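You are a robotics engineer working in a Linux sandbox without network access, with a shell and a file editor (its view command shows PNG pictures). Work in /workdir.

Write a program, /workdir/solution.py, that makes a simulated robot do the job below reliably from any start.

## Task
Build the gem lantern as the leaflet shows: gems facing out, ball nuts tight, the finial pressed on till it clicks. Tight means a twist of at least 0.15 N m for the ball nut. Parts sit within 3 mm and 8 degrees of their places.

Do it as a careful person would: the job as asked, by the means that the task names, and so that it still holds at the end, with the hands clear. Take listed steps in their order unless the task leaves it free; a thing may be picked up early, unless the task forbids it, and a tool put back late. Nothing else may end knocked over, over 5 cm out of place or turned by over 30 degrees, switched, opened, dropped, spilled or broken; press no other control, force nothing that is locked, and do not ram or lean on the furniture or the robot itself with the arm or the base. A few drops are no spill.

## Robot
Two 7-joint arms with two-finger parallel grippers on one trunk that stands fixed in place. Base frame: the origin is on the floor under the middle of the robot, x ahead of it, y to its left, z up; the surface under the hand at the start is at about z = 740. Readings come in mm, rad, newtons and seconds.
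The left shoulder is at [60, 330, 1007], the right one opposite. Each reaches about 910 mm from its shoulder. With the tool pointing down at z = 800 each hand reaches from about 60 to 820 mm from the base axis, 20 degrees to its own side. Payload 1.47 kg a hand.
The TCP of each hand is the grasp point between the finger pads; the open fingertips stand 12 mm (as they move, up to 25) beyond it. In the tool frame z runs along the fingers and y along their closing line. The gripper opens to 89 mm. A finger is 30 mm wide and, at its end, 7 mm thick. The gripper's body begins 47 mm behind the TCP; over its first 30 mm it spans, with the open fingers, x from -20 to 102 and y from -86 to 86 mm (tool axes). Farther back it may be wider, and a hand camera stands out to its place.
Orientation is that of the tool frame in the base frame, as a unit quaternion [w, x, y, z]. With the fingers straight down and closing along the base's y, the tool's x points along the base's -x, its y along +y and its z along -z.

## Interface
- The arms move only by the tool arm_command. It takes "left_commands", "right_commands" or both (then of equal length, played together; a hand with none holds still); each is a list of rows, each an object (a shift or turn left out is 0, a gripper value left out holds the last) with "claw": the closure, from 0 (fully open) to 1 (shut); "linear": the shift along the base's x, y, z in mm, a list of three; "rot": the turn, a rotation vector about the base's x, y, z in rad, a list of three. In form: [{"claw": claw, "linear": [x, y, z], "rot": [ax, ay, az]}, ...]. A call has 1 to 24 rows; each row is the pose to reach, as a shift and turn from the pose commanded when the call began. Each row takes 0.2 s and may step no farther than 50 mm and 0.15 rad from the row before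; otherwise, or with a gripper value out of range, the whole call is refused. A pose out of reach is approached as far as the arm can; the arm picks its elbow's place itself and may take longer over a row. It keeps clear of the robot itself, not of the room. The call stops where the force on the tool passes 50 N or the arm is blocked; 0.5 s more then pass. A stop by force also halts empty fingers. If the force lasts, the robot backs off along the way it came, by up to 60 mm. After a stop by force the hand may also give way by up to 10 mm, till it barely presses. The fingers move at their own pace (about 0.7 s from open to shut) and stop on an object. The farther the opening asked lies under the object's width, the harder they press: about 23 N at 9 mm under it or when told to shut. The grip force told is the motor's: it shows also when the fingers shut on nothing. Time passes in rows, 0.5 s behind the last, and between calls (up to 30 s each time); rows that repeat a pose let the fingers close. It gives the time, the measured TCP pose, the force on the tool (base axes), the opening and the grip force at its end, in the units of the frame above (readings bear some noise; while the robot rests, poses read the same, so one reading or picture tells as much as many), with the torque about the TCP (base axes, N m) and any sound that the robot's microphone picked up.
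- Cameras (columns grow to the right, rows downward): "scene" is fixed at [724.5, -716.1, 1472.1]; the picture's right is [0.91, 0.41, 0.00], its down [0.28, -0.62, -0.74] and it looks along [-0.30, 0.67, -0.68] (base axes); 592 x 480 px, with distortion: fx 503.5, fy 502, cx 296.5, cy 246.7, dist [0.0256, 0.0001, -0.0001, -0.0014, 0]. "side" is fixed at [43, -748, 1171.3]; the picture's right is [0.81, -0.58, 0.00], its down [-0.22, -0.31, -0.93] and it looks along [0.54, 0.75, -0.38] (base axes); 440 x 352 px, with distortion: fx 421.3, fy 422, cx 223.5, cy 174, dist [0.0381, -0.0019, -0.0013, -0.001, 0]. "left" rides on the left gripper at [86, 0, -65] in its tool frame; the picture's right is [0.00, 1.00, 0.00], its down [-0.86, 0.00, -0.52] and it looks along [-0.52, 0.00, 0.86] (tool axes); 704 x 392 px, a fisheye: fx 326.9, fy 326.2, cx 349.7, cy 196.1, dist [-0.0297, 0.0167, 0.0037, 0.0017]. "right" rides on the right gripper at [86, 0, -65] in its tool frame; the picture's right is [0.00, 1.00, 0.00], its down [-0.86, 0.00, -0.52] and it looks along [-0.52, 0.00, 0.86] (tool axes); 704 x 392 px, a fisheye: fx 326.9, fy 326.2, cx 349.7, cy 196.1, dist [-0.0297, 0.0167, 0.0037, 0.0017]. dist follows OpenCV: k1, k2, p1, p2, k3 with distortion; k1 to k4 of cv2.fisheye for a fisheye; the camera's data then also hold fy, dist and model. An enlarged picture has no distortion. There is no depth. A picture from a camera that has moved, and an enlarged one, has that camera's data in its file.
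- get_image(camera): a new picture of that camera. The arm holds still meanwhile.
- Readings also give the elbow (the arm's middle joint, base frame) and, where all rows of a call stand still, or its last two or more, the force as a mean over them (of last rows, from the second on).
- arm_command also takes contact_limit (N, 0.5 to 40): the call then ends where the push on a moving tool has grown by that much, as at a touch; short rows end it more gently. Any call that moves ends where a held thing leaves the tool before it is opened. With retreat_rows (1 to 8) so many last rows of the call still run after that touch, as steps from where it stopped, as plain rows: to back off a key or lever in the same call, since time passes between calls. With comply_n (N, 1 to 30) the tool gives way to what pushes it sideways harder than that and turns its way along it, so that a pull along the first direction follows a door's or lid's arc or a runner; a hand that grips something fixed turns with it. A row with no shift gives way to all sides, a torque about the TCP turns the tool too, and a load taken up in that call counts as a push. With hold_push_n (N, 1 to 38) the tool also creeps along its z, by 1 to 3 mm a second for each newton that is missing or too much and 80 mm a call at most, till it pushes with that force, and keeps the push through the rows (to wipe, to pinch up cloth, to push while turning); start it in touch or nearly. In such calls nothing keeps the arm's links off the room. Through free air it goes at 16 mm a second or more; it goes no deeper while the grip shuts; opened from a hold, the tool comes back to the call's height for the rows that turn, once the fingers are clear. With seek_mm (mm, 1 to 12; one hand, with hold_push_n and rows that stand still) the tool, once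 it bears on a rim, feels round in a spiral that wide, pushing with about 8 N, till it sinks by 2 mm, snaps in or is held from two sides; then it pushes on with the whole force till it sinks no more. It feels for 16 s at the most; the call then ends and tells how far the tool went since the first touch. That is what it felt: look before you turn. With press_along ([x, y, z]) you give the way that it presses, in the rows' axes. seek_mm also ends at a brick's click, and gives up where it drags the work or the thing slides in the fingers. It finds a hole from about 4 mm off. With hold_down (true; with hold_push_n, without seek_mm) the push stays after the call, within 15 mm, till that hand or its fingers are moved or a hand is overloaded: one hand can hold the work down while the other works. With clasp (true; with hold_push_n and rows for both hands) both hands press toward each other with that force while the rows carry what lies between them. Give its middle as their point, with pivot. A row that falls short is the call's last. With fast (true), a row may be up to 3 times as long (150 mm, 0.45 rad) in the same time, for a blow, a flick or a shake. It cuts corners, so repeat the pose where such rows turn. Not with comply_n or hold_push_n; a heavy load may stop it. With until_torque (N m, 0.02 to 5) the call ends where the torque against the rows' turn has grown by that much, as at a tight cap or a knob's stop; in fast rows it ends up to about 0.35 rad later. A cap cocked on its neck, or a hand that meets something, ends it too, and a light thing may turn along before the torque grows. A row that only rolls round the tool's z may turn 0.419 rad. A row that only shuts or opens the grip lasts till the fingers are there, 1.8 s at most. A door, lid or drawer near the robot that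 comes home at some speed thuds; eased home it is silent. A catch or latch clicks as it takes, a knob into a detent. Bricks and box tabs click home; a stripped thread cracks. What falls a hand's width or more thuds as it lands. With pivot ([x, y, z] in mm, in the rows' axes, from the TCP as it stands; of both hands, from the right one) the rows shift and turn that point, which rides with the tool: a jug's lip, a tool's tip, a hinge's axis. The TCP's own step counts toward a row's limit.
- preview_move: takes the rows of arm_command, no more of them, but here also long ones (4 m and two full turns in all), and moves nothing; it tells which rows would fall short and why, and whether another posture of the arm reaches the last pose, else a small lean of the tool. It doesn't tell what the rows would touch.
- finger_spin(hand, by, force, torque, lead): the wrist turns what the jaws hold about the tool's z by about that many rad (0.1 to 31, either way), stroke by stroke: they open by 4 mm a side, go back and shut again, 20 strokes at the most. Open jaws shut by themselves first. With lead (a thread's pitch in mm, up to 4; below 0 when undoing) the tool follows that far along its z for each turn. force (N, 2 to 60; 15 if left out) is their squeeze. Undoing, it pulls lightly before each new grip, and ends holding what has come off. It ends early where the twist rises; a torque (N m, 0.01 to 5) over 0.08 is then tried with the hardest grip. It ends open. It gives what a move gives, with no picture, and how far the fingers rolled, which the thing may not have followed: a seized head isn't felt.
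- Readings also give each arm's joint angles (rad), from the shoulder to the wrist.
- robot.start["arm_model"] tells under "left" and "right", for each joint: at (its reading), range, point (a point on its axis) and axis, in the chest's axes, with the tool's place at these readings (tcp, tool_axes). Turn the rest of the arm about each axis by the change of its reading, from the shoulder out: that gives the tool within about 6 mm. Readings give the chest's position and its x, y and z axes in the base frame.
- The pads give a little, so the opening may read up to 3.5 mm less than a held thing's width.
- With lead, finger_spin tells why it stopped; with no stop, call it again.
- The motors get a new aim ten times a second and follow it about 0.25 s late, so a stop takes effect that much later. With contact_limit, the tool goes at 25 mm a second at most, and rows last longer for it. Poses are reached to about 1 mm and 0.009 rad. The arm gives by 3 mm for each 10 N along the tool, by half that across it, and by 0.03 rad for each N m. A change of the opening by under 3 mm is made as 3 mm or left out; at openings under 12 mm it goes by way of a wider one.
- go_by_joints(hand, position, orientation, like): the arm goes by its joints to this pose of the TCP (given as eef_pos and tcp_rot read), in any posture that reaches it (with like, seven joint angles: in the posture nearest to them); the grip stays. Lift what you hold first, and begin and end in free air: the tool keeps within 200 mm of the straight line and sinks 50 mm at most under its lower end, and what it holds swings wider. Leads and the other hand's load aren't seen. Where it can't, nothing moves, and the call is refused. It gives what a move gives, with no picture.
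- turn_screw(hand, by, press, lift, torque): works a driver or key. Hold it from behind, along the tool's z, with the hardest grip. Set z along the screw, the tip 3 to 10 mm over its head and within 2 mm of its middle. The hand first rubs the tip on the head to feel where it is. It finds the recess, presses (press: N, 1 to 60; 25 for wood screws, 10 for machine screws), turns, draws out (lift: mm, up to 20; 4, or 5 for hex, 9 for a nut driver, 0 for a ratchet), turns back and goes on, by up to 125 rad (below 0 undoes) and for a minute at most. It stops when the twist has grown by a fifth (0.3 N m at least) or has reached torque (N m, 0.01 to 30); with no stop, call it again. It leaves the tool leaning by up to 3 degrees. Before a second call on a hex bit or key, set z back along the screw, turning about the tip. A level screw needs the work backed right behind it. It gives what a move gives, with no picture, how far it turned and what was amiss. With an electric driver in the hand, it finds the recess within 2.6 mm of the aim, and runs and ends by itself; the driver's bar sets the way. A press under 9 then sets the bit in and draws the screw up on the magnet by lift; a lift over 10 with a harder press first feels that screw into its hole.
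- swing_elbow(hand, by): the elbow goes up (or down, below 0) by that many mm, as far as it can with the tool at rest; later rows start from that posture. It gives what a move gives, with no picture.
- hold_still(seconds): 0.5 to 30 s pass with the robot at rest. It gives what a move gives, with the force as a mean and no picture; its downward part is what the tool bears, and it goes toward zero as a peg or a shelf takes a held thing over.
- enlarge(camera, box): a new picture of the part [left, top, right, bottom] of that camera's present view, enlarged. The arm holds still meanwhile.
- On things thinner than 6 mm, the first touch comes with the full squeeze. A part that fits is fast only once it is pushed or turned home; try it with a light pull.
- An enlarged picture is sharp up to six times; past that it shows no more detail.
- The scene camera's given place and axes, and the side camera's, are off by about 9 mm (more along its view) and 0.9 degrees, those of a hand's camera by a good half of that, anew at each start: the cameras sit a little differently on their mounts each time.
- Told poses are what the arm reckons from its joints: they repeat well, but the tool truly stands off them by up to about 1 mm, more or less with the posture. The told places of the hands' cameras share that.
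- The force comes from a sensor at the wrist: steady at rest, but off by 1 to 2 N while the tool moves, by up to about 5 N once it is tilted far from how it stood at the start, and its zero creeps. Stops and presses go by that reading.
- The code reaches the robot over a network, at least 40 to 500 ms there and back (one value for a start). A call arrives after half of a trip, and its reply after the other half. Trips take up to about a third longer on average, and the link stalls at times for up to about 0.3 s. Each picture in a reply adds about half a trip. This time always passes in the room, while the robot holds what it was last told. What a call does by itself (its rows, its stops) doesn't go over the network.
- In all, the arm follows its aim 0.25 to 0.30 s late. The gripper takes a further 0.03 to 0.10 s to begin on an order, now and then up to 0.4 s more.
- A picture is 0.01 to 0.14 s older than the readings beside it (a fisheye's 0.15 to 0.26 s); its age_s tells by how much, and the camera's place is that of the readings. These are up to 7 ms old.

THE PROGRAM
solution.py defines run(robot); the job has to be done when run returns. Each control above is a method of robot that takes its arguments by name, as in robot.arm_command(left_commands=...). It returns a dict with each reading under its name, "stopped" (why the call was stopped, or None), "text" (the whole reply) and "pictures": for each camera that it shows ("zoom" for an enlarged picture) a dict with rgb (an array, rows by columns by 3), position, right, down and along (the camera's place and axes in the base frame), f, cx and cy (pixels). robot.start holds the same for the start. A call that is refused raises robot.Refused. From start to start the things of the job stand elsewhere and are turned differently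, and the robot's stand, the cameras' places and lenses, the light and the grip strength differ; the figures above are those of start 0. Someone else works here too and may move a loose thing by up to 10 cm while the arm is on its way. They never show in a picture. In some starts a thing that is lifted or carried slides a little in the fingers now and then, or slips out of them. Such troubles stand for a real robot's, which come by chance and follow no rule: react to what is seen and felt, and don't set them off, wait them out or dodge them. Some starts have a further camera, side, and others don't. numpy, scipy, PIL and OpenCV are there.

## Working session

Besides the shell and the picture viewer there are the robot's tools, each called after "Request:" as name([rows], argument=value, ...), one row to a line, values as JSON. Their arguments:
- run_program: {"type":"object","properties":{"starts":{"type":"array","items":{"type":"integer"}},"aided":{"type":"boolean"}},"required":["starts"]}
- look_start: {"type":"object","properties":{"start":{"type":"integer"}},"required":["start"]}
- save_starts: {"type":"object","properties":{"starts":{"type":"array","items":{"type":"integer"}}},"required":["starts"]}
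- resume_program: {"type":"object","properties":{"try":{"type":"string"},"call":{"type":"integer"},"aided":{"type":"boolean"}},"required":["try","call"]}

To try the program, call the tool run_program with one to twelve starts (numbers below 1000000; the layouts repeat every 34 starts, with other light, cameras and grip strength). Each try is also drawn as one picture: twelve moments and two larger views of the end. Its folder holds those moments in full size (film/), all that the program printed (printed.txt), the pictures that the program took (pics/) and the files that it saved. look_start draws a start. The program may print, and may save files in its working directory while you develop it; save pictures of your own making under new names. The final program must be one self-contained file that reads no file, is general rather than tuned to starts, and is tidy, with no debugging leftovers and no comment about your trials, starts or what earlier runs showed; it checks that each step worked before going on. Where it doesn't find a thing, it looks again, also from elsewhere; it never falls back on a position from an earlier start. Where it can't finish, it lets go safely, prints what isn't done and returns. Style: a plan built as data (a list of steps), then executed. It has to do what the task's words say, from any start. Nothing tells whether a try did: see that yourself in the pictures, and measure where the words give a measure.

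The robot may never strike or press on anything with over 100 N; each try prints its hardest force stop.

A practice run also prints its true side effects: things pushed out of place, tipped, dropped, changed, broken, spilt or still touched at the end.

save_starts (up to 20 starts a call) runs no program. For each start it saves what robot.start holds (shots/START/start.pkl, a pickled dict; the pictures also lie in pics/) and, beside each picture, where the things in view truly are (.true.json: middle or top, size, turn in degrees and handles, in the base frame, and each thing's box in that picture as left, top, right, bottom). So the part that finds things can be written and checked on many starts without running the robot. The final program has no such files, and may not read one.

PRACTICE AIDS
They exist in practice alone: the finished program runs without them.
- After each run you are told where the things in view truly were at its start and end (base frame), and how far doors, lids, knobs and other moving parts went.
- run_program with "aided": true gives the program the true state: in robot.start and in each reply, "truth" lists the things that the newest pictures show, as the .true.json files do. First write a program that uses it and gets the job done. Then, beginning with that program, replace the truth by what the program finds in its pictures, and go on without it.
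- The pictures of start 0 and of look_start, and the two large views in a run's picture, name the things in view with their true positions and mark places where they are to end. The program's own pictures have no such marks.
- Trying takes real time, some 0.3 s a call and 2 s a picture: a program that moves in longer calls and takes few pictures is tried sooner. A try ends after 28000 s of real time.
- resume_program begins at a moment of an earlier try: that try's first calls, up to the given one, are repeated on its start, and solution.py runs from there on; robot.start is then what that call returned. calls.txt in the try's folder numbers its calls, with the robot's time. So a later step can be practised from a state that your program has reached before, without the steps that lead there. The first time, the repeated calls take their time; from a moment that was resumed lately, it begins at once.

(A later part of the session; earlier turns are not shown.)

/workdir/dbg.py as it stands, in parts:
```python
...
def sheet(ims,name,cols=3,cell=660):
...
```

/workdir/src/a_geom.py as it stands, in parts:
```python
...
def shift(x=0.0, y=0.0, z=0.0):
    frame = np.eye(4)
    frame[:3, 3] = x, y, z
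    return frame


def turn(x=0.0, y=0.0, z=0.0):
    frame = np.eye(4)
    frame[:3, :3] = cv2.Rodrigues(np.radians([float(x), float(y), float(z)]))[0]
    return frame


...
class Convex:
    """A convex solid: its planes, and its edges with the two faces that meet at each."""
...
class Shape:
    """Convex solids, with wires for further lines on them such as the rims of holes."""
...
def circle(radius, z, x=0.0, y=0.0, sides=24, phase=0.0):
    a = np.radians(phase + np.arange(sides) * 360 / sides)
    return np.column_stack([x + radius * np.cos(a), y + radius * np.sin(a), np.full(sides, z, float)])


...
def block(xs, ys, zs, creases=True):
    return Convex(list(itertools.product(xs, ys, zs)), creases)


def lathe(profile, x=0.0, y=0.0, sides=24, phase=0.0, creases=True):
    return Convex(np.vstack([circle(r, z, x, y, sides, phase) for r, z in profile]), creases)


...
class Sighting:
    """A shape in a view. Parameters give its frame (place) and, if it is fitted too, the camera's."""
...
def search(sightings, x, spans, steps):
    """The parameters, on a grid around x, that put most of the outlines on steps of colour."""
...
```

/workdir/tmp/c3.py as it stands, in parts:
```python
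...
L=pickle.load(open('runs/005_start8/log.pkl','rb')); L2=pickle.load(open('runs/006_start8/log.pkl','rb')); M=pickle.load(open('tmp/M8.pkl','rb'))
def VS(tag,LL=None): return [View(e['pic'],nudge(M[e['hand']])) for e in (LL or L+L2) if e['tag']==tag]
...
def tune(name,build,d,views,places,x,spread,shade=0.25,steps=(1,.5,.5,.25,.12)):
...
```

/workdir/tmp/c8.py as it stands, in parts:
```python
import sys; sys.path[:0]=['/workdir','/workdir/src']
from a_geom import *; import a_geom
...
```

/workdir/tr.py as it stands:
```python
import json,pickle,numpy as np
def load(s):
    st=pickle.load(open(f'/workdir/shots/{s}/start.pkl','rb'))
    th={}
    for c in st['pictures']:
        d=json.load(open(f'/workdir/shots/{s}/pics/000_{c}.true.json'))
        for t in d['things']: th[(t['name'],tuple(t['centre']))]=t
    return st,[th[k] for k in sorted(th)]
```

View /workdir/tmp/a.png

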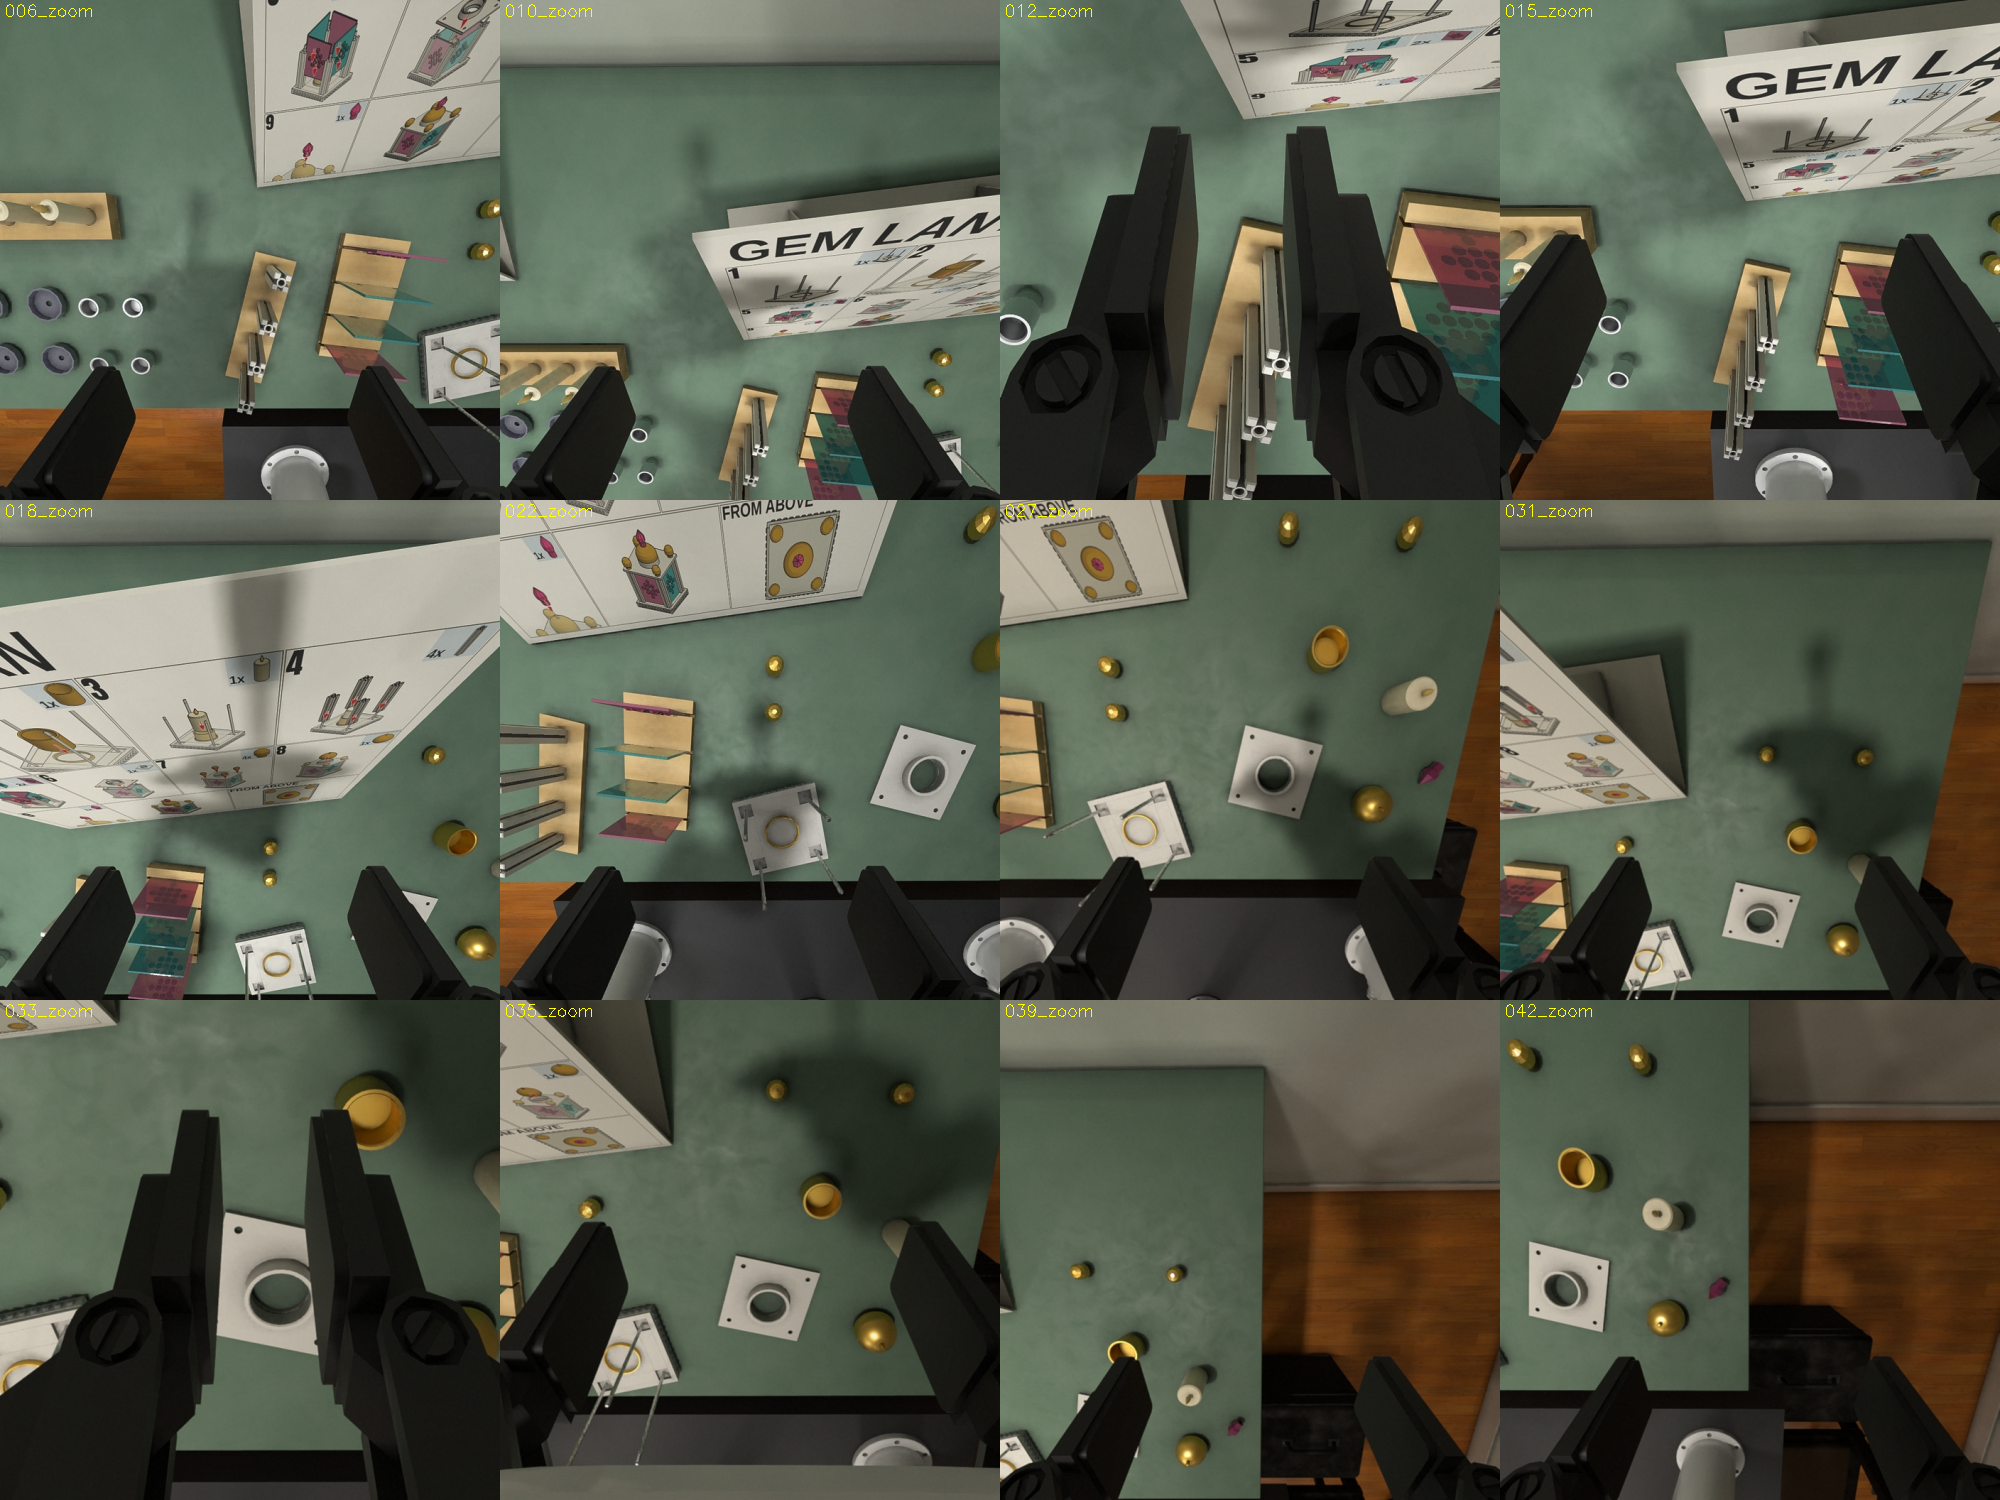

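```bash
cd /workdir && cat > tmp/lay.py <<'E'
import sys; sys.path[:0]=['/workdir','/workdir/src']
from tr import *; import cv2
st,th=load(7)
for t in th: print({k:v for k,v in t.items() if k!='box'})
ims=[]
for s in range(34):
    st,th=load(s)
    im=np.full((300,400,3),255,np.uint8)
    P=lambda x,y:(int(200-y*0.3),int(300-(x-100)*0.3))
    for sy in(-330,330):
        cv2.circle(im,P(60,sy),int(712*.3),(200,200,200),1)
    for t in th:
        c=np.array(t['centre']); sz=t['size']; a=np.radians(t['yaw']); R=np.array([[np.cos(a),-np.sin(a)],[np.sin(a),np.cos(a)]])
        q=[P(*(c[:2]+R@[i*sz[0]/2,j*sz[1]/2])) for i,j in((-1,-1),(1,-1),(1,1),(-1,1))]
        n=t['name']; col=(0,0,255) if 'base' in n else (255,0,0) if 'top' in n else (0,150,0) if 'leaf' in n else (0,0,0)
        cv2.polylines(im,[np.array(q)],True,col,1)
    cv2.putText(im,str(s),(4,16),0,.6,(0,0,0),1); cv2.rectangle(im,(0,0),(399,299),(0,0,0))
    ims.append(im)
    l=[t for t in th if 'leaf' in t['name']]
    if l: print(s,l[0]['centre'],l[0]['size'],l[0]['yaw'],end=' | ')
ims+=[ims[0]*0]
cv2.imwrite('tmp/a.png',np.vstack([np.hstack(ims[i:i+5]) for i in range(0,35,5)]))
E
python3 tmp/lay.py
```

```text
{'name': 'ball nut', 'centre': [461.0, 91.0, 752.0], 'size': [23.0, 23.0, 25.0], 'yaw': 10.0, 'tilt': 0, 'foot_top_z': [740.0, 765.0]}
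{'name': 'ball nut', 'centre': [516.0, 92.0, 752.0], 'size': [23.0, 23.0, 25.0], 'yaw': 168.0, 'tilt': 0, 'foot_top_z': [740.0, 765.0]}
{'name': 'ball nut', 'centre': [654.0, -134.0, 752.0], 'size': [23.0, 23.0, 25.0], 'yaw': 158.0, 'tilt': 0, 'foot_top_z': [740.0, 765.0]}
{'name': 'gem pane', 'centre': [318.0, 262.0, 793.0], 'size': [77.0, 6.0, 95.0], 'yaw': -97.0, 'tilt': 2, 'foot_top_z': [746.0, 841.0]}
{'name': 'gem pane', 'centre': [365.0, 255.0, 793.0], 'size': [77.0, 6.0, 95.0], 'yaw': -97.0, 'tilt': 2, 'foot_top_z': [746.0, 841.0]}
{'name': 'gem pane', 'centre': [413.0, 249.0, 793.0], 'size': [77.0, 6.0, 95.0], 'yaw': -97.0, 'tilt': 2, 'foot_top_z': [746.0, 841.0]}
{'name': 'gem pane', 'centre': [460.0, 243.0, 793.0], 'size': [77.0, 6.0, 95.0], 'yaw': -97.0, 'tilt': 2, 'foot_top_z': [746.0, 841.0]}
{'name': 'grooved post', 'centre': [284.0, 419.0, 802.0], 'size': [18.0, 18.0, 100.0], 'yaw': -104.0, 'tilt': 0, 'foot_top_z': [752.0, 852.0]}
{'name': 'grooved post', 'centre': [334.0, 407.0, 802.0], 'size': [18.0, 18.0, 100.0], 'yaw': -104.0, 'tilt': 0, 'foot_top_z': [752.0, 852.0]}
{'name': 'grooved post', 'centre': [384.0, 394.0, 802.0], 'size': [18.0, 18.0, 100.0], 'yaw': -104.0, 'tilt': 0, 'foot_top_z': [752.0, 852.0]}
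{'name': 'grooved post', 'centre': [435.0, 382.0, 802.0], 'size': [18.0, 18.0, 100.0], 'yaw': -104.0, 'tilt': 0, 'foot_top_z': [752.0, 852.0]}
{'name': 'lantern base', 'centre': [294.0, 76.0, 804.0], 'size': [122.0, 122.0, 128.0], 'yaw': -76.0, 'tilt': 0, 'foot_top_z': [740.0, 868.0]}
{'name': 'lantern dome', 'centre': [332.0, -273.0, 762.0], 'size': [56.0, 53.0, 44.0], 'yaw': 111.0, 'tilt': 0, 'foot_top_z': [740.0, 784.0]}
{'name': 'lantern top', 'centre': [376.0, -126.0, 749.0], 'size': [114.0, 114.0, 19.0], 'yaw': 76.0, 'tilt': 0, 'foot_top_z': [740.0, 759.0]}
{'name': 'votive candle', 'centre': [476.0, -290.0, 779.0], 'size': [36.0, 36.0, 77.0], 'yaw': -99.0, 'tilt': 0, 'foot_top_z': [740.0, 817.0]}
{'name': 'votive holder', 'centre': [531.0, -187.0, 756.0], 'size': [44.0, 44.0, 32.0], 'yaw': 45.0, 'tilt': 0, 'foot_top_z': [740.0, 772.0]}
```

View /workdir/tmp/a.png

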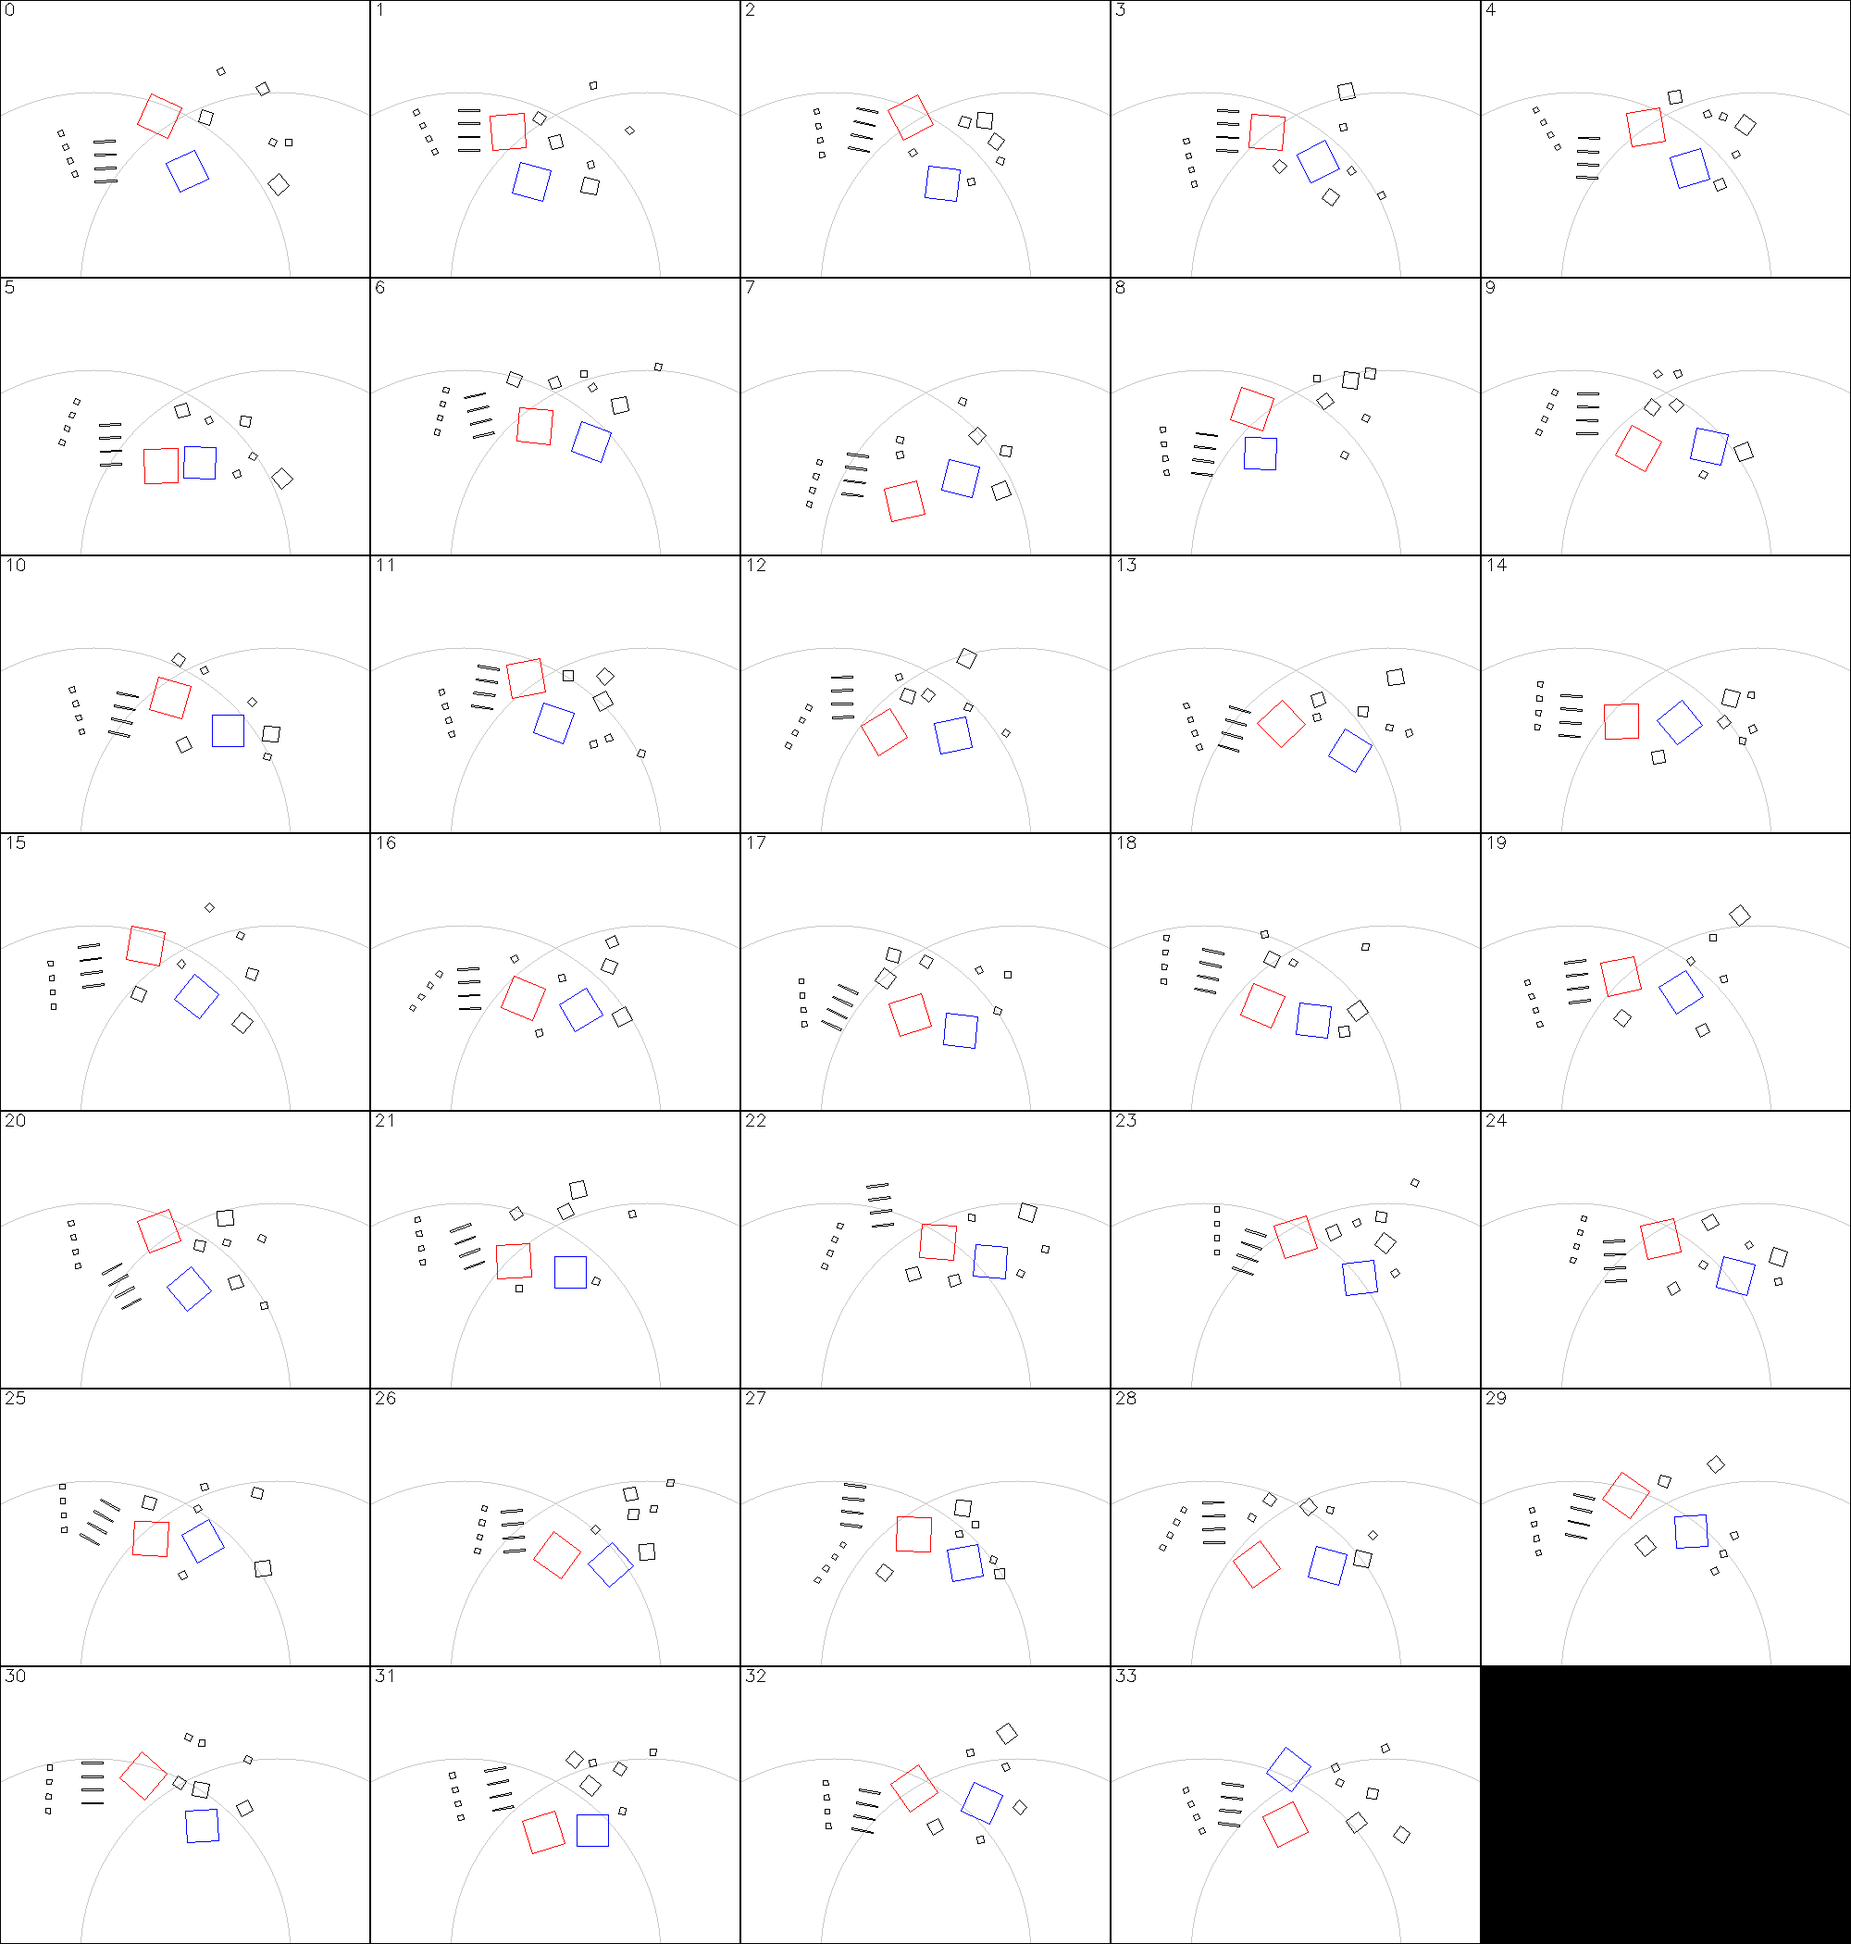

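```bash
cd /workdir
cat > tmp/d1.py <<'E'
import sys; sys.path[:0]=['/workdir','/workdir/src','/workdir/tmp']
from c3 import *
sheet([L[i]['pic']['rgb'][...,::-1] for i in (20,21,22,24,27,28,29,30,31)],'tmp/a.png',3,600)
E
python3 tmp/d1.py; ls runs/006_start8/film
```

```text
00_0s.png
01_6s.png
02_19s.png
03_25s.png
04_31s.png
05_42s.png
06_47s.png
07_61s.png
08_67s.png
09_73s.png
10_84s.png
11_85s.png
```

View /workdir/tmp/a.png

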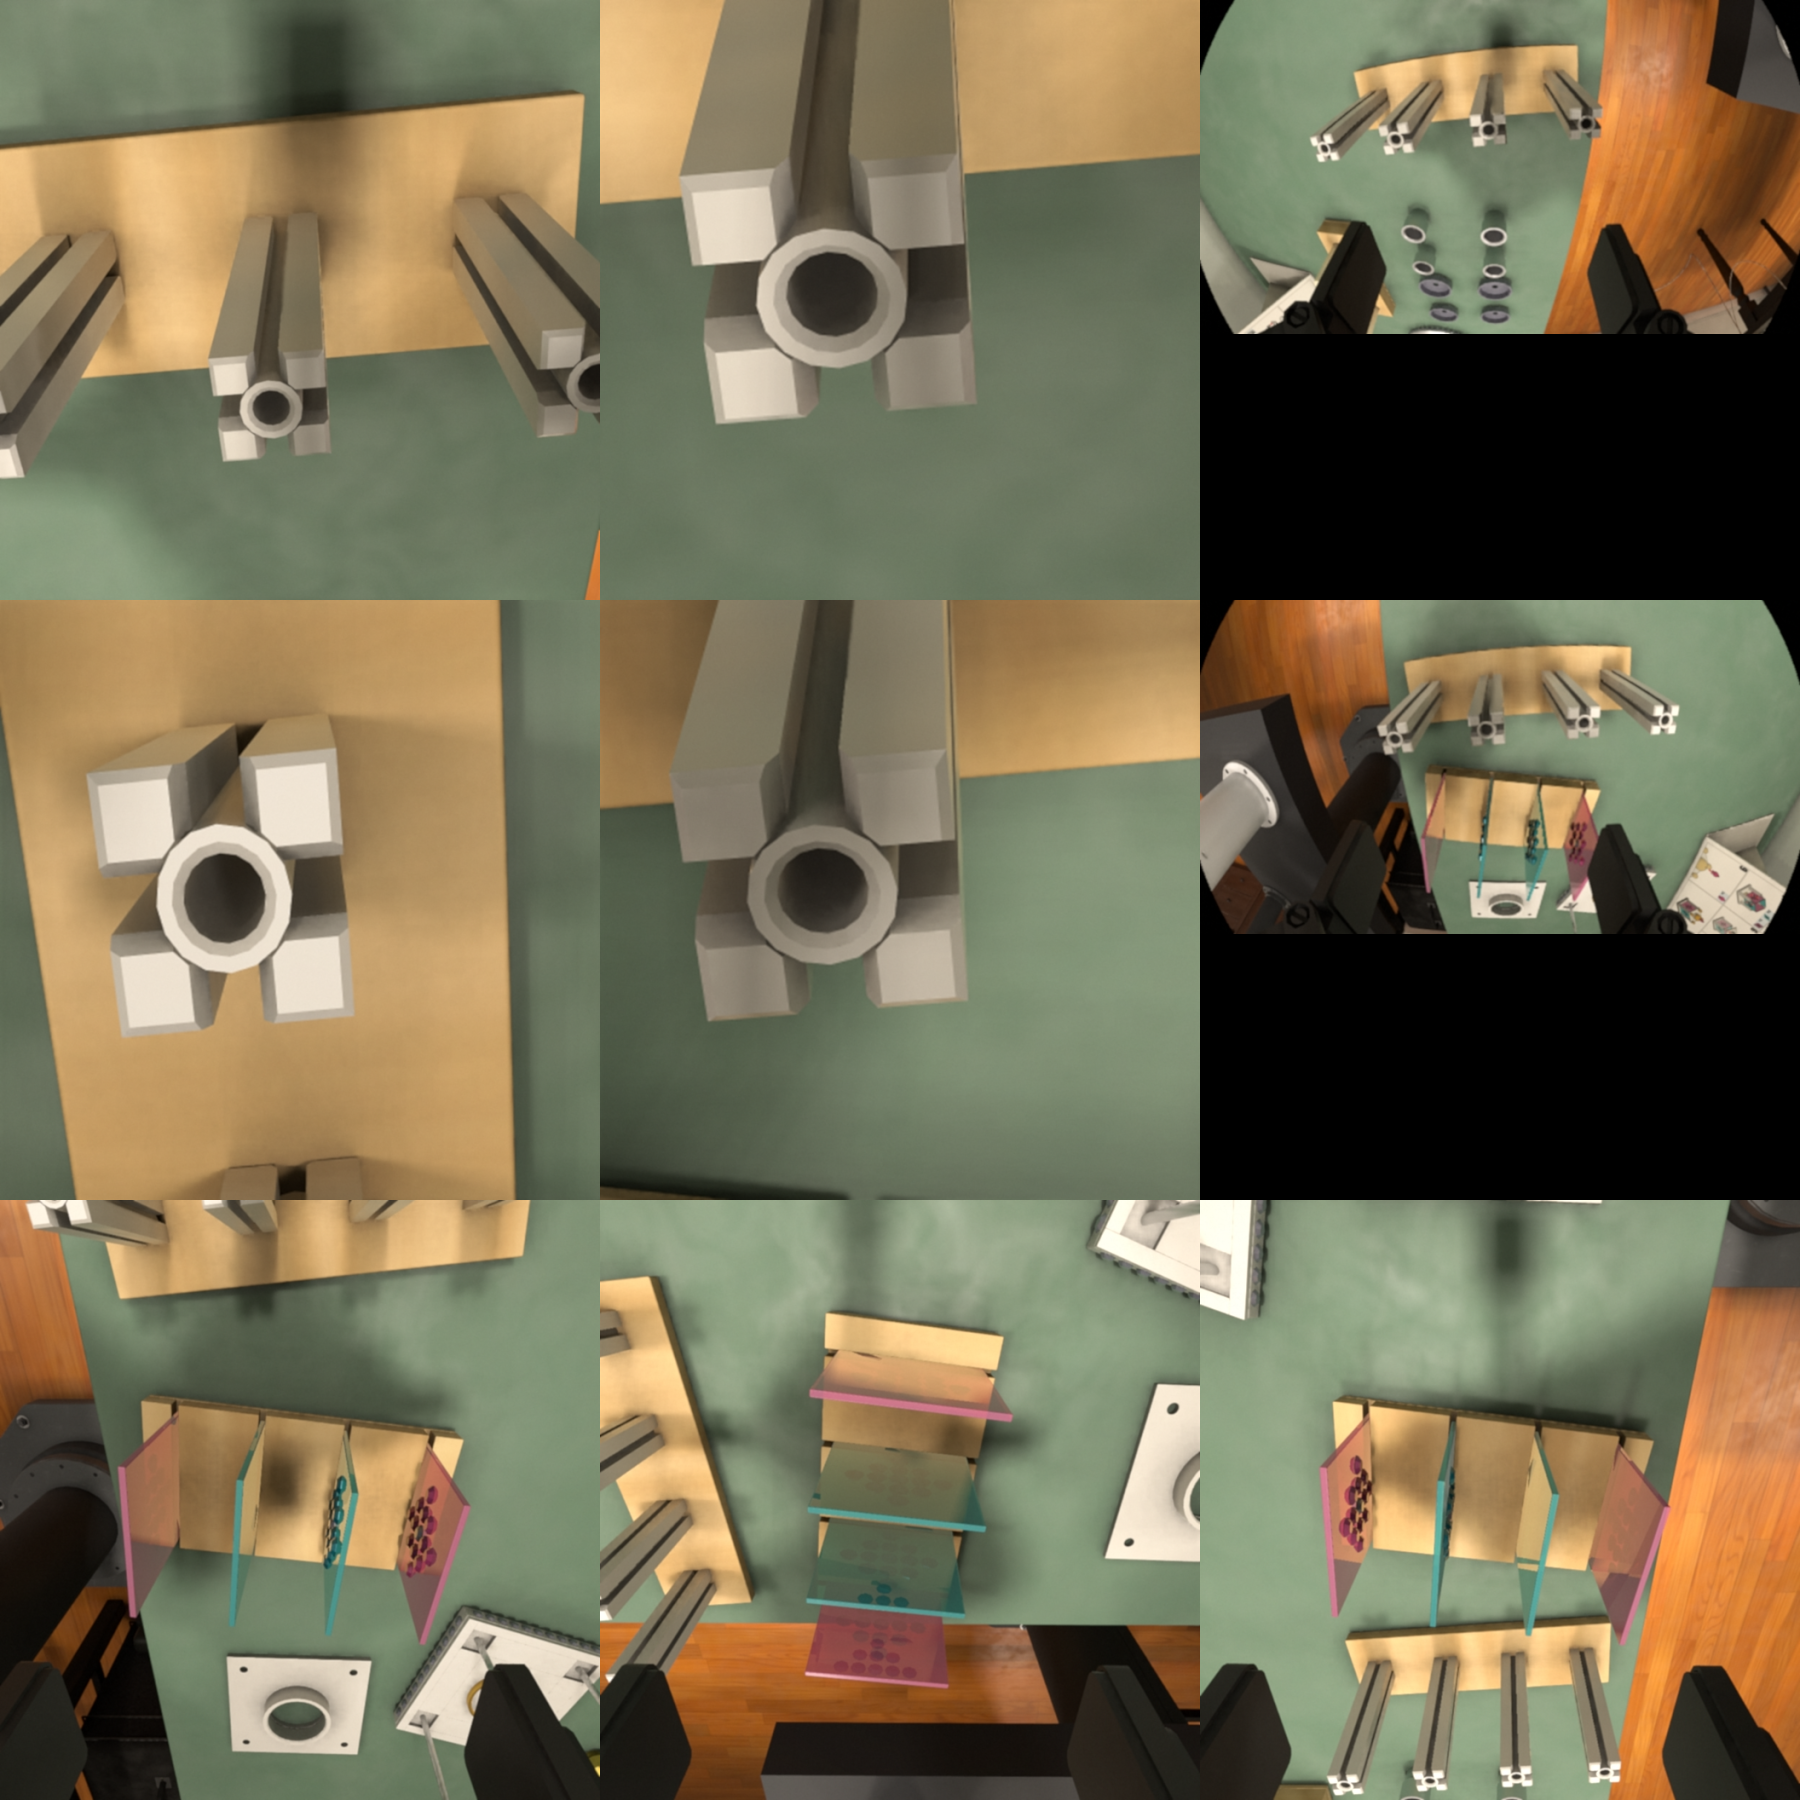

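View /workdir/runs/006_start8/film.png

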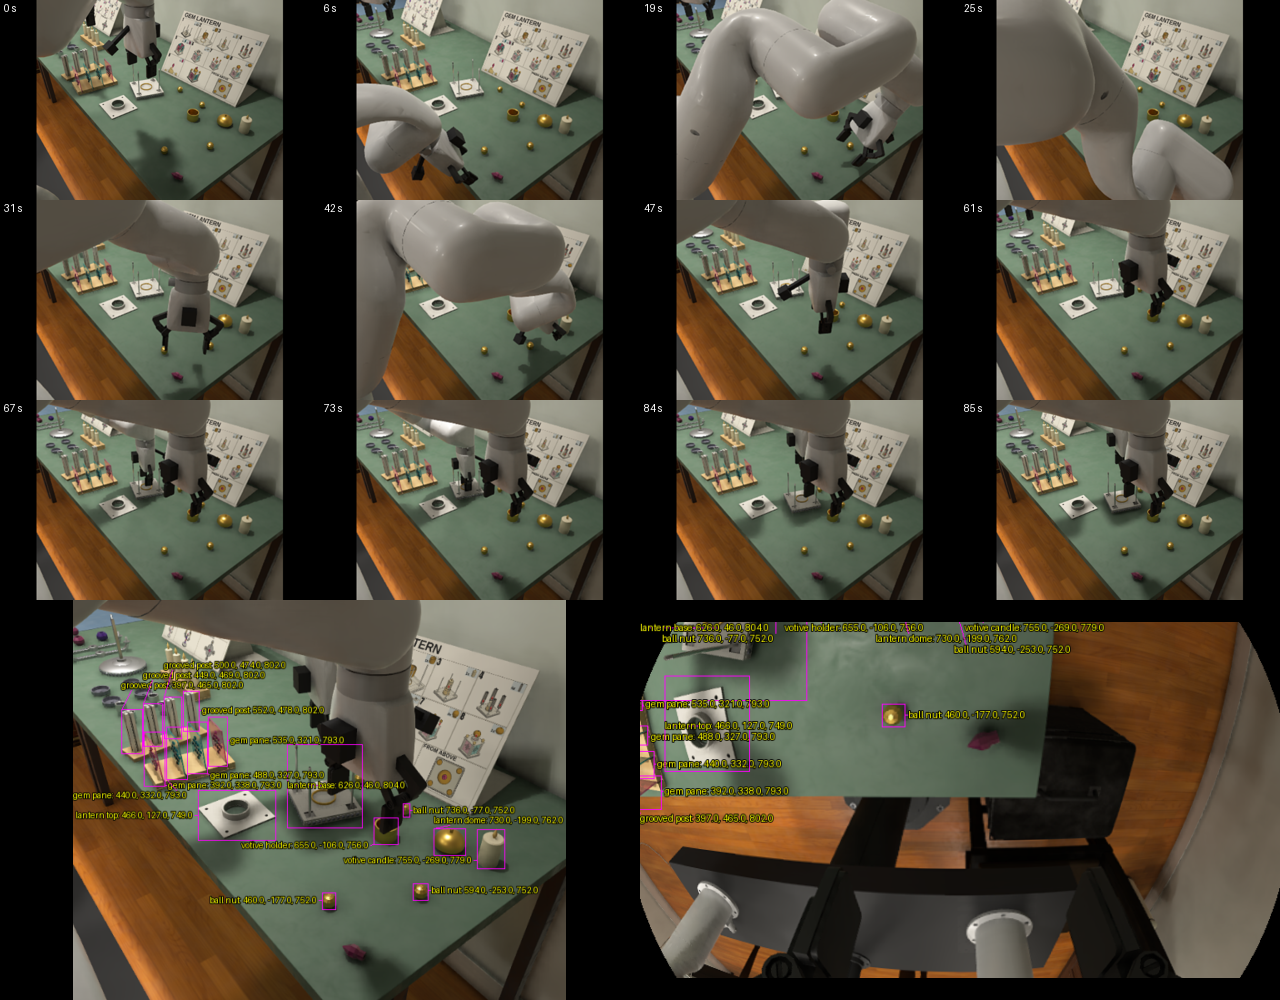

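```bash
cd /workdir && cat > tmp/d2.py <<'E'
import sys; sys.path[:0]=['/workdir','/workdir/src','/workdir/tmp']
from c3 import *
P=lambda x:shift(*x[:3])@turn(z=x[3])
def post(d):
    S=[]
    for a in(-1,1):
        for b in(-1,1):
            pts=[(a*u,b*v,z) for z,lo,hi in((0,d[0],9),(d[1],d[0],9),(100,d[2],d[3])) for u in(lo,hi) for v in(lo,hi)]
            c=Convex(pts); c.sharp=np.sum(c.faces[:,0,:3]*c.faces[:,1,:3],1)<0.8; S.append(c)
    S.append(lathe([(d[4],0),(d[4],100)],sides=16))
    return Shape(S,[circle(d[5],100,sides=16)])
v=VS('posttop')+VS('post')
ims=tune('post',post,[2,98,3.3,8.3,4.7,3.2],v,[P]*6,[449,469,752,5],[3,3,3,10],shade=1,steps=(1,.25,.12))[:3]
v=VS('panes')
pane=lambda d:Shape([block([-d[0],d[0]],[-d[1],d[1]],[-80,0])])
PP=lambda x:shift(*x[:3])@turn(z=x[3])@turn(x=x[4])
for c in((392,338),(440,332),(488,327),(535,321)):
    S=[Sighting(w,pane([38.5,1.5]),PP) for w in v]
    x=search(S,[*c,841,-97,0],[5,5,0,0,3],[1,1,1,1,1.5])
    o=tune('pane',pane,[38.5,1.5],v,[PP]*3,x,[3,3,3,3,3],steps=(.5,.25,.12))
ims+=o
rack=lambda d:Shape([block([-d[0],d[0]],[-d[1],d[1]],[0,d[2]])])
ims+=tune('panerack',rack,[44,92,14],v,[P]*3,[463.5,329.5,740,-97],[5,5,.1,3],steps=(2,2,1,1,.5,.25))[1:2]
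v2=VS('post')+VS('panes')+VS('postrack')
ims+=tune('postrack',rack,[30,104,12],v2,[P]*9,[474.5,471.5,740,-85],[5,5,.1,3],steps=(2,2,1,1,.5,.25))[5:7]
sheet(ims,'tmp/a.png',3,600)
E
python3 tmp/d2.py
```

```text
post [ 2.   98.12  3.18  8.18  5.2   3.2 ] [448.9  468.54 752.96   4.43] 0.92
pane [38.12  1.5 ] [392.1  338.21 840.91 -97.11   2.57] 0.84
pane [38.25  1.5 ] [439.82 332.46 840.83 -97.12   2.19] 0.85
pane [38.   1.5] [487.48 326.4  840.65 -97.09   1.94] 0.73
pane [38.25  1.5 ] [535.07 320.35 841.16 -97.14   1.62] 0.78
panerack [45.5  91.25 17.25] [465.86 329.62 741.26 -97.13] 0.48
postrack [ 30.   100.    11.25] [475.04 470.89 741.14 -85.15] 0.52
```

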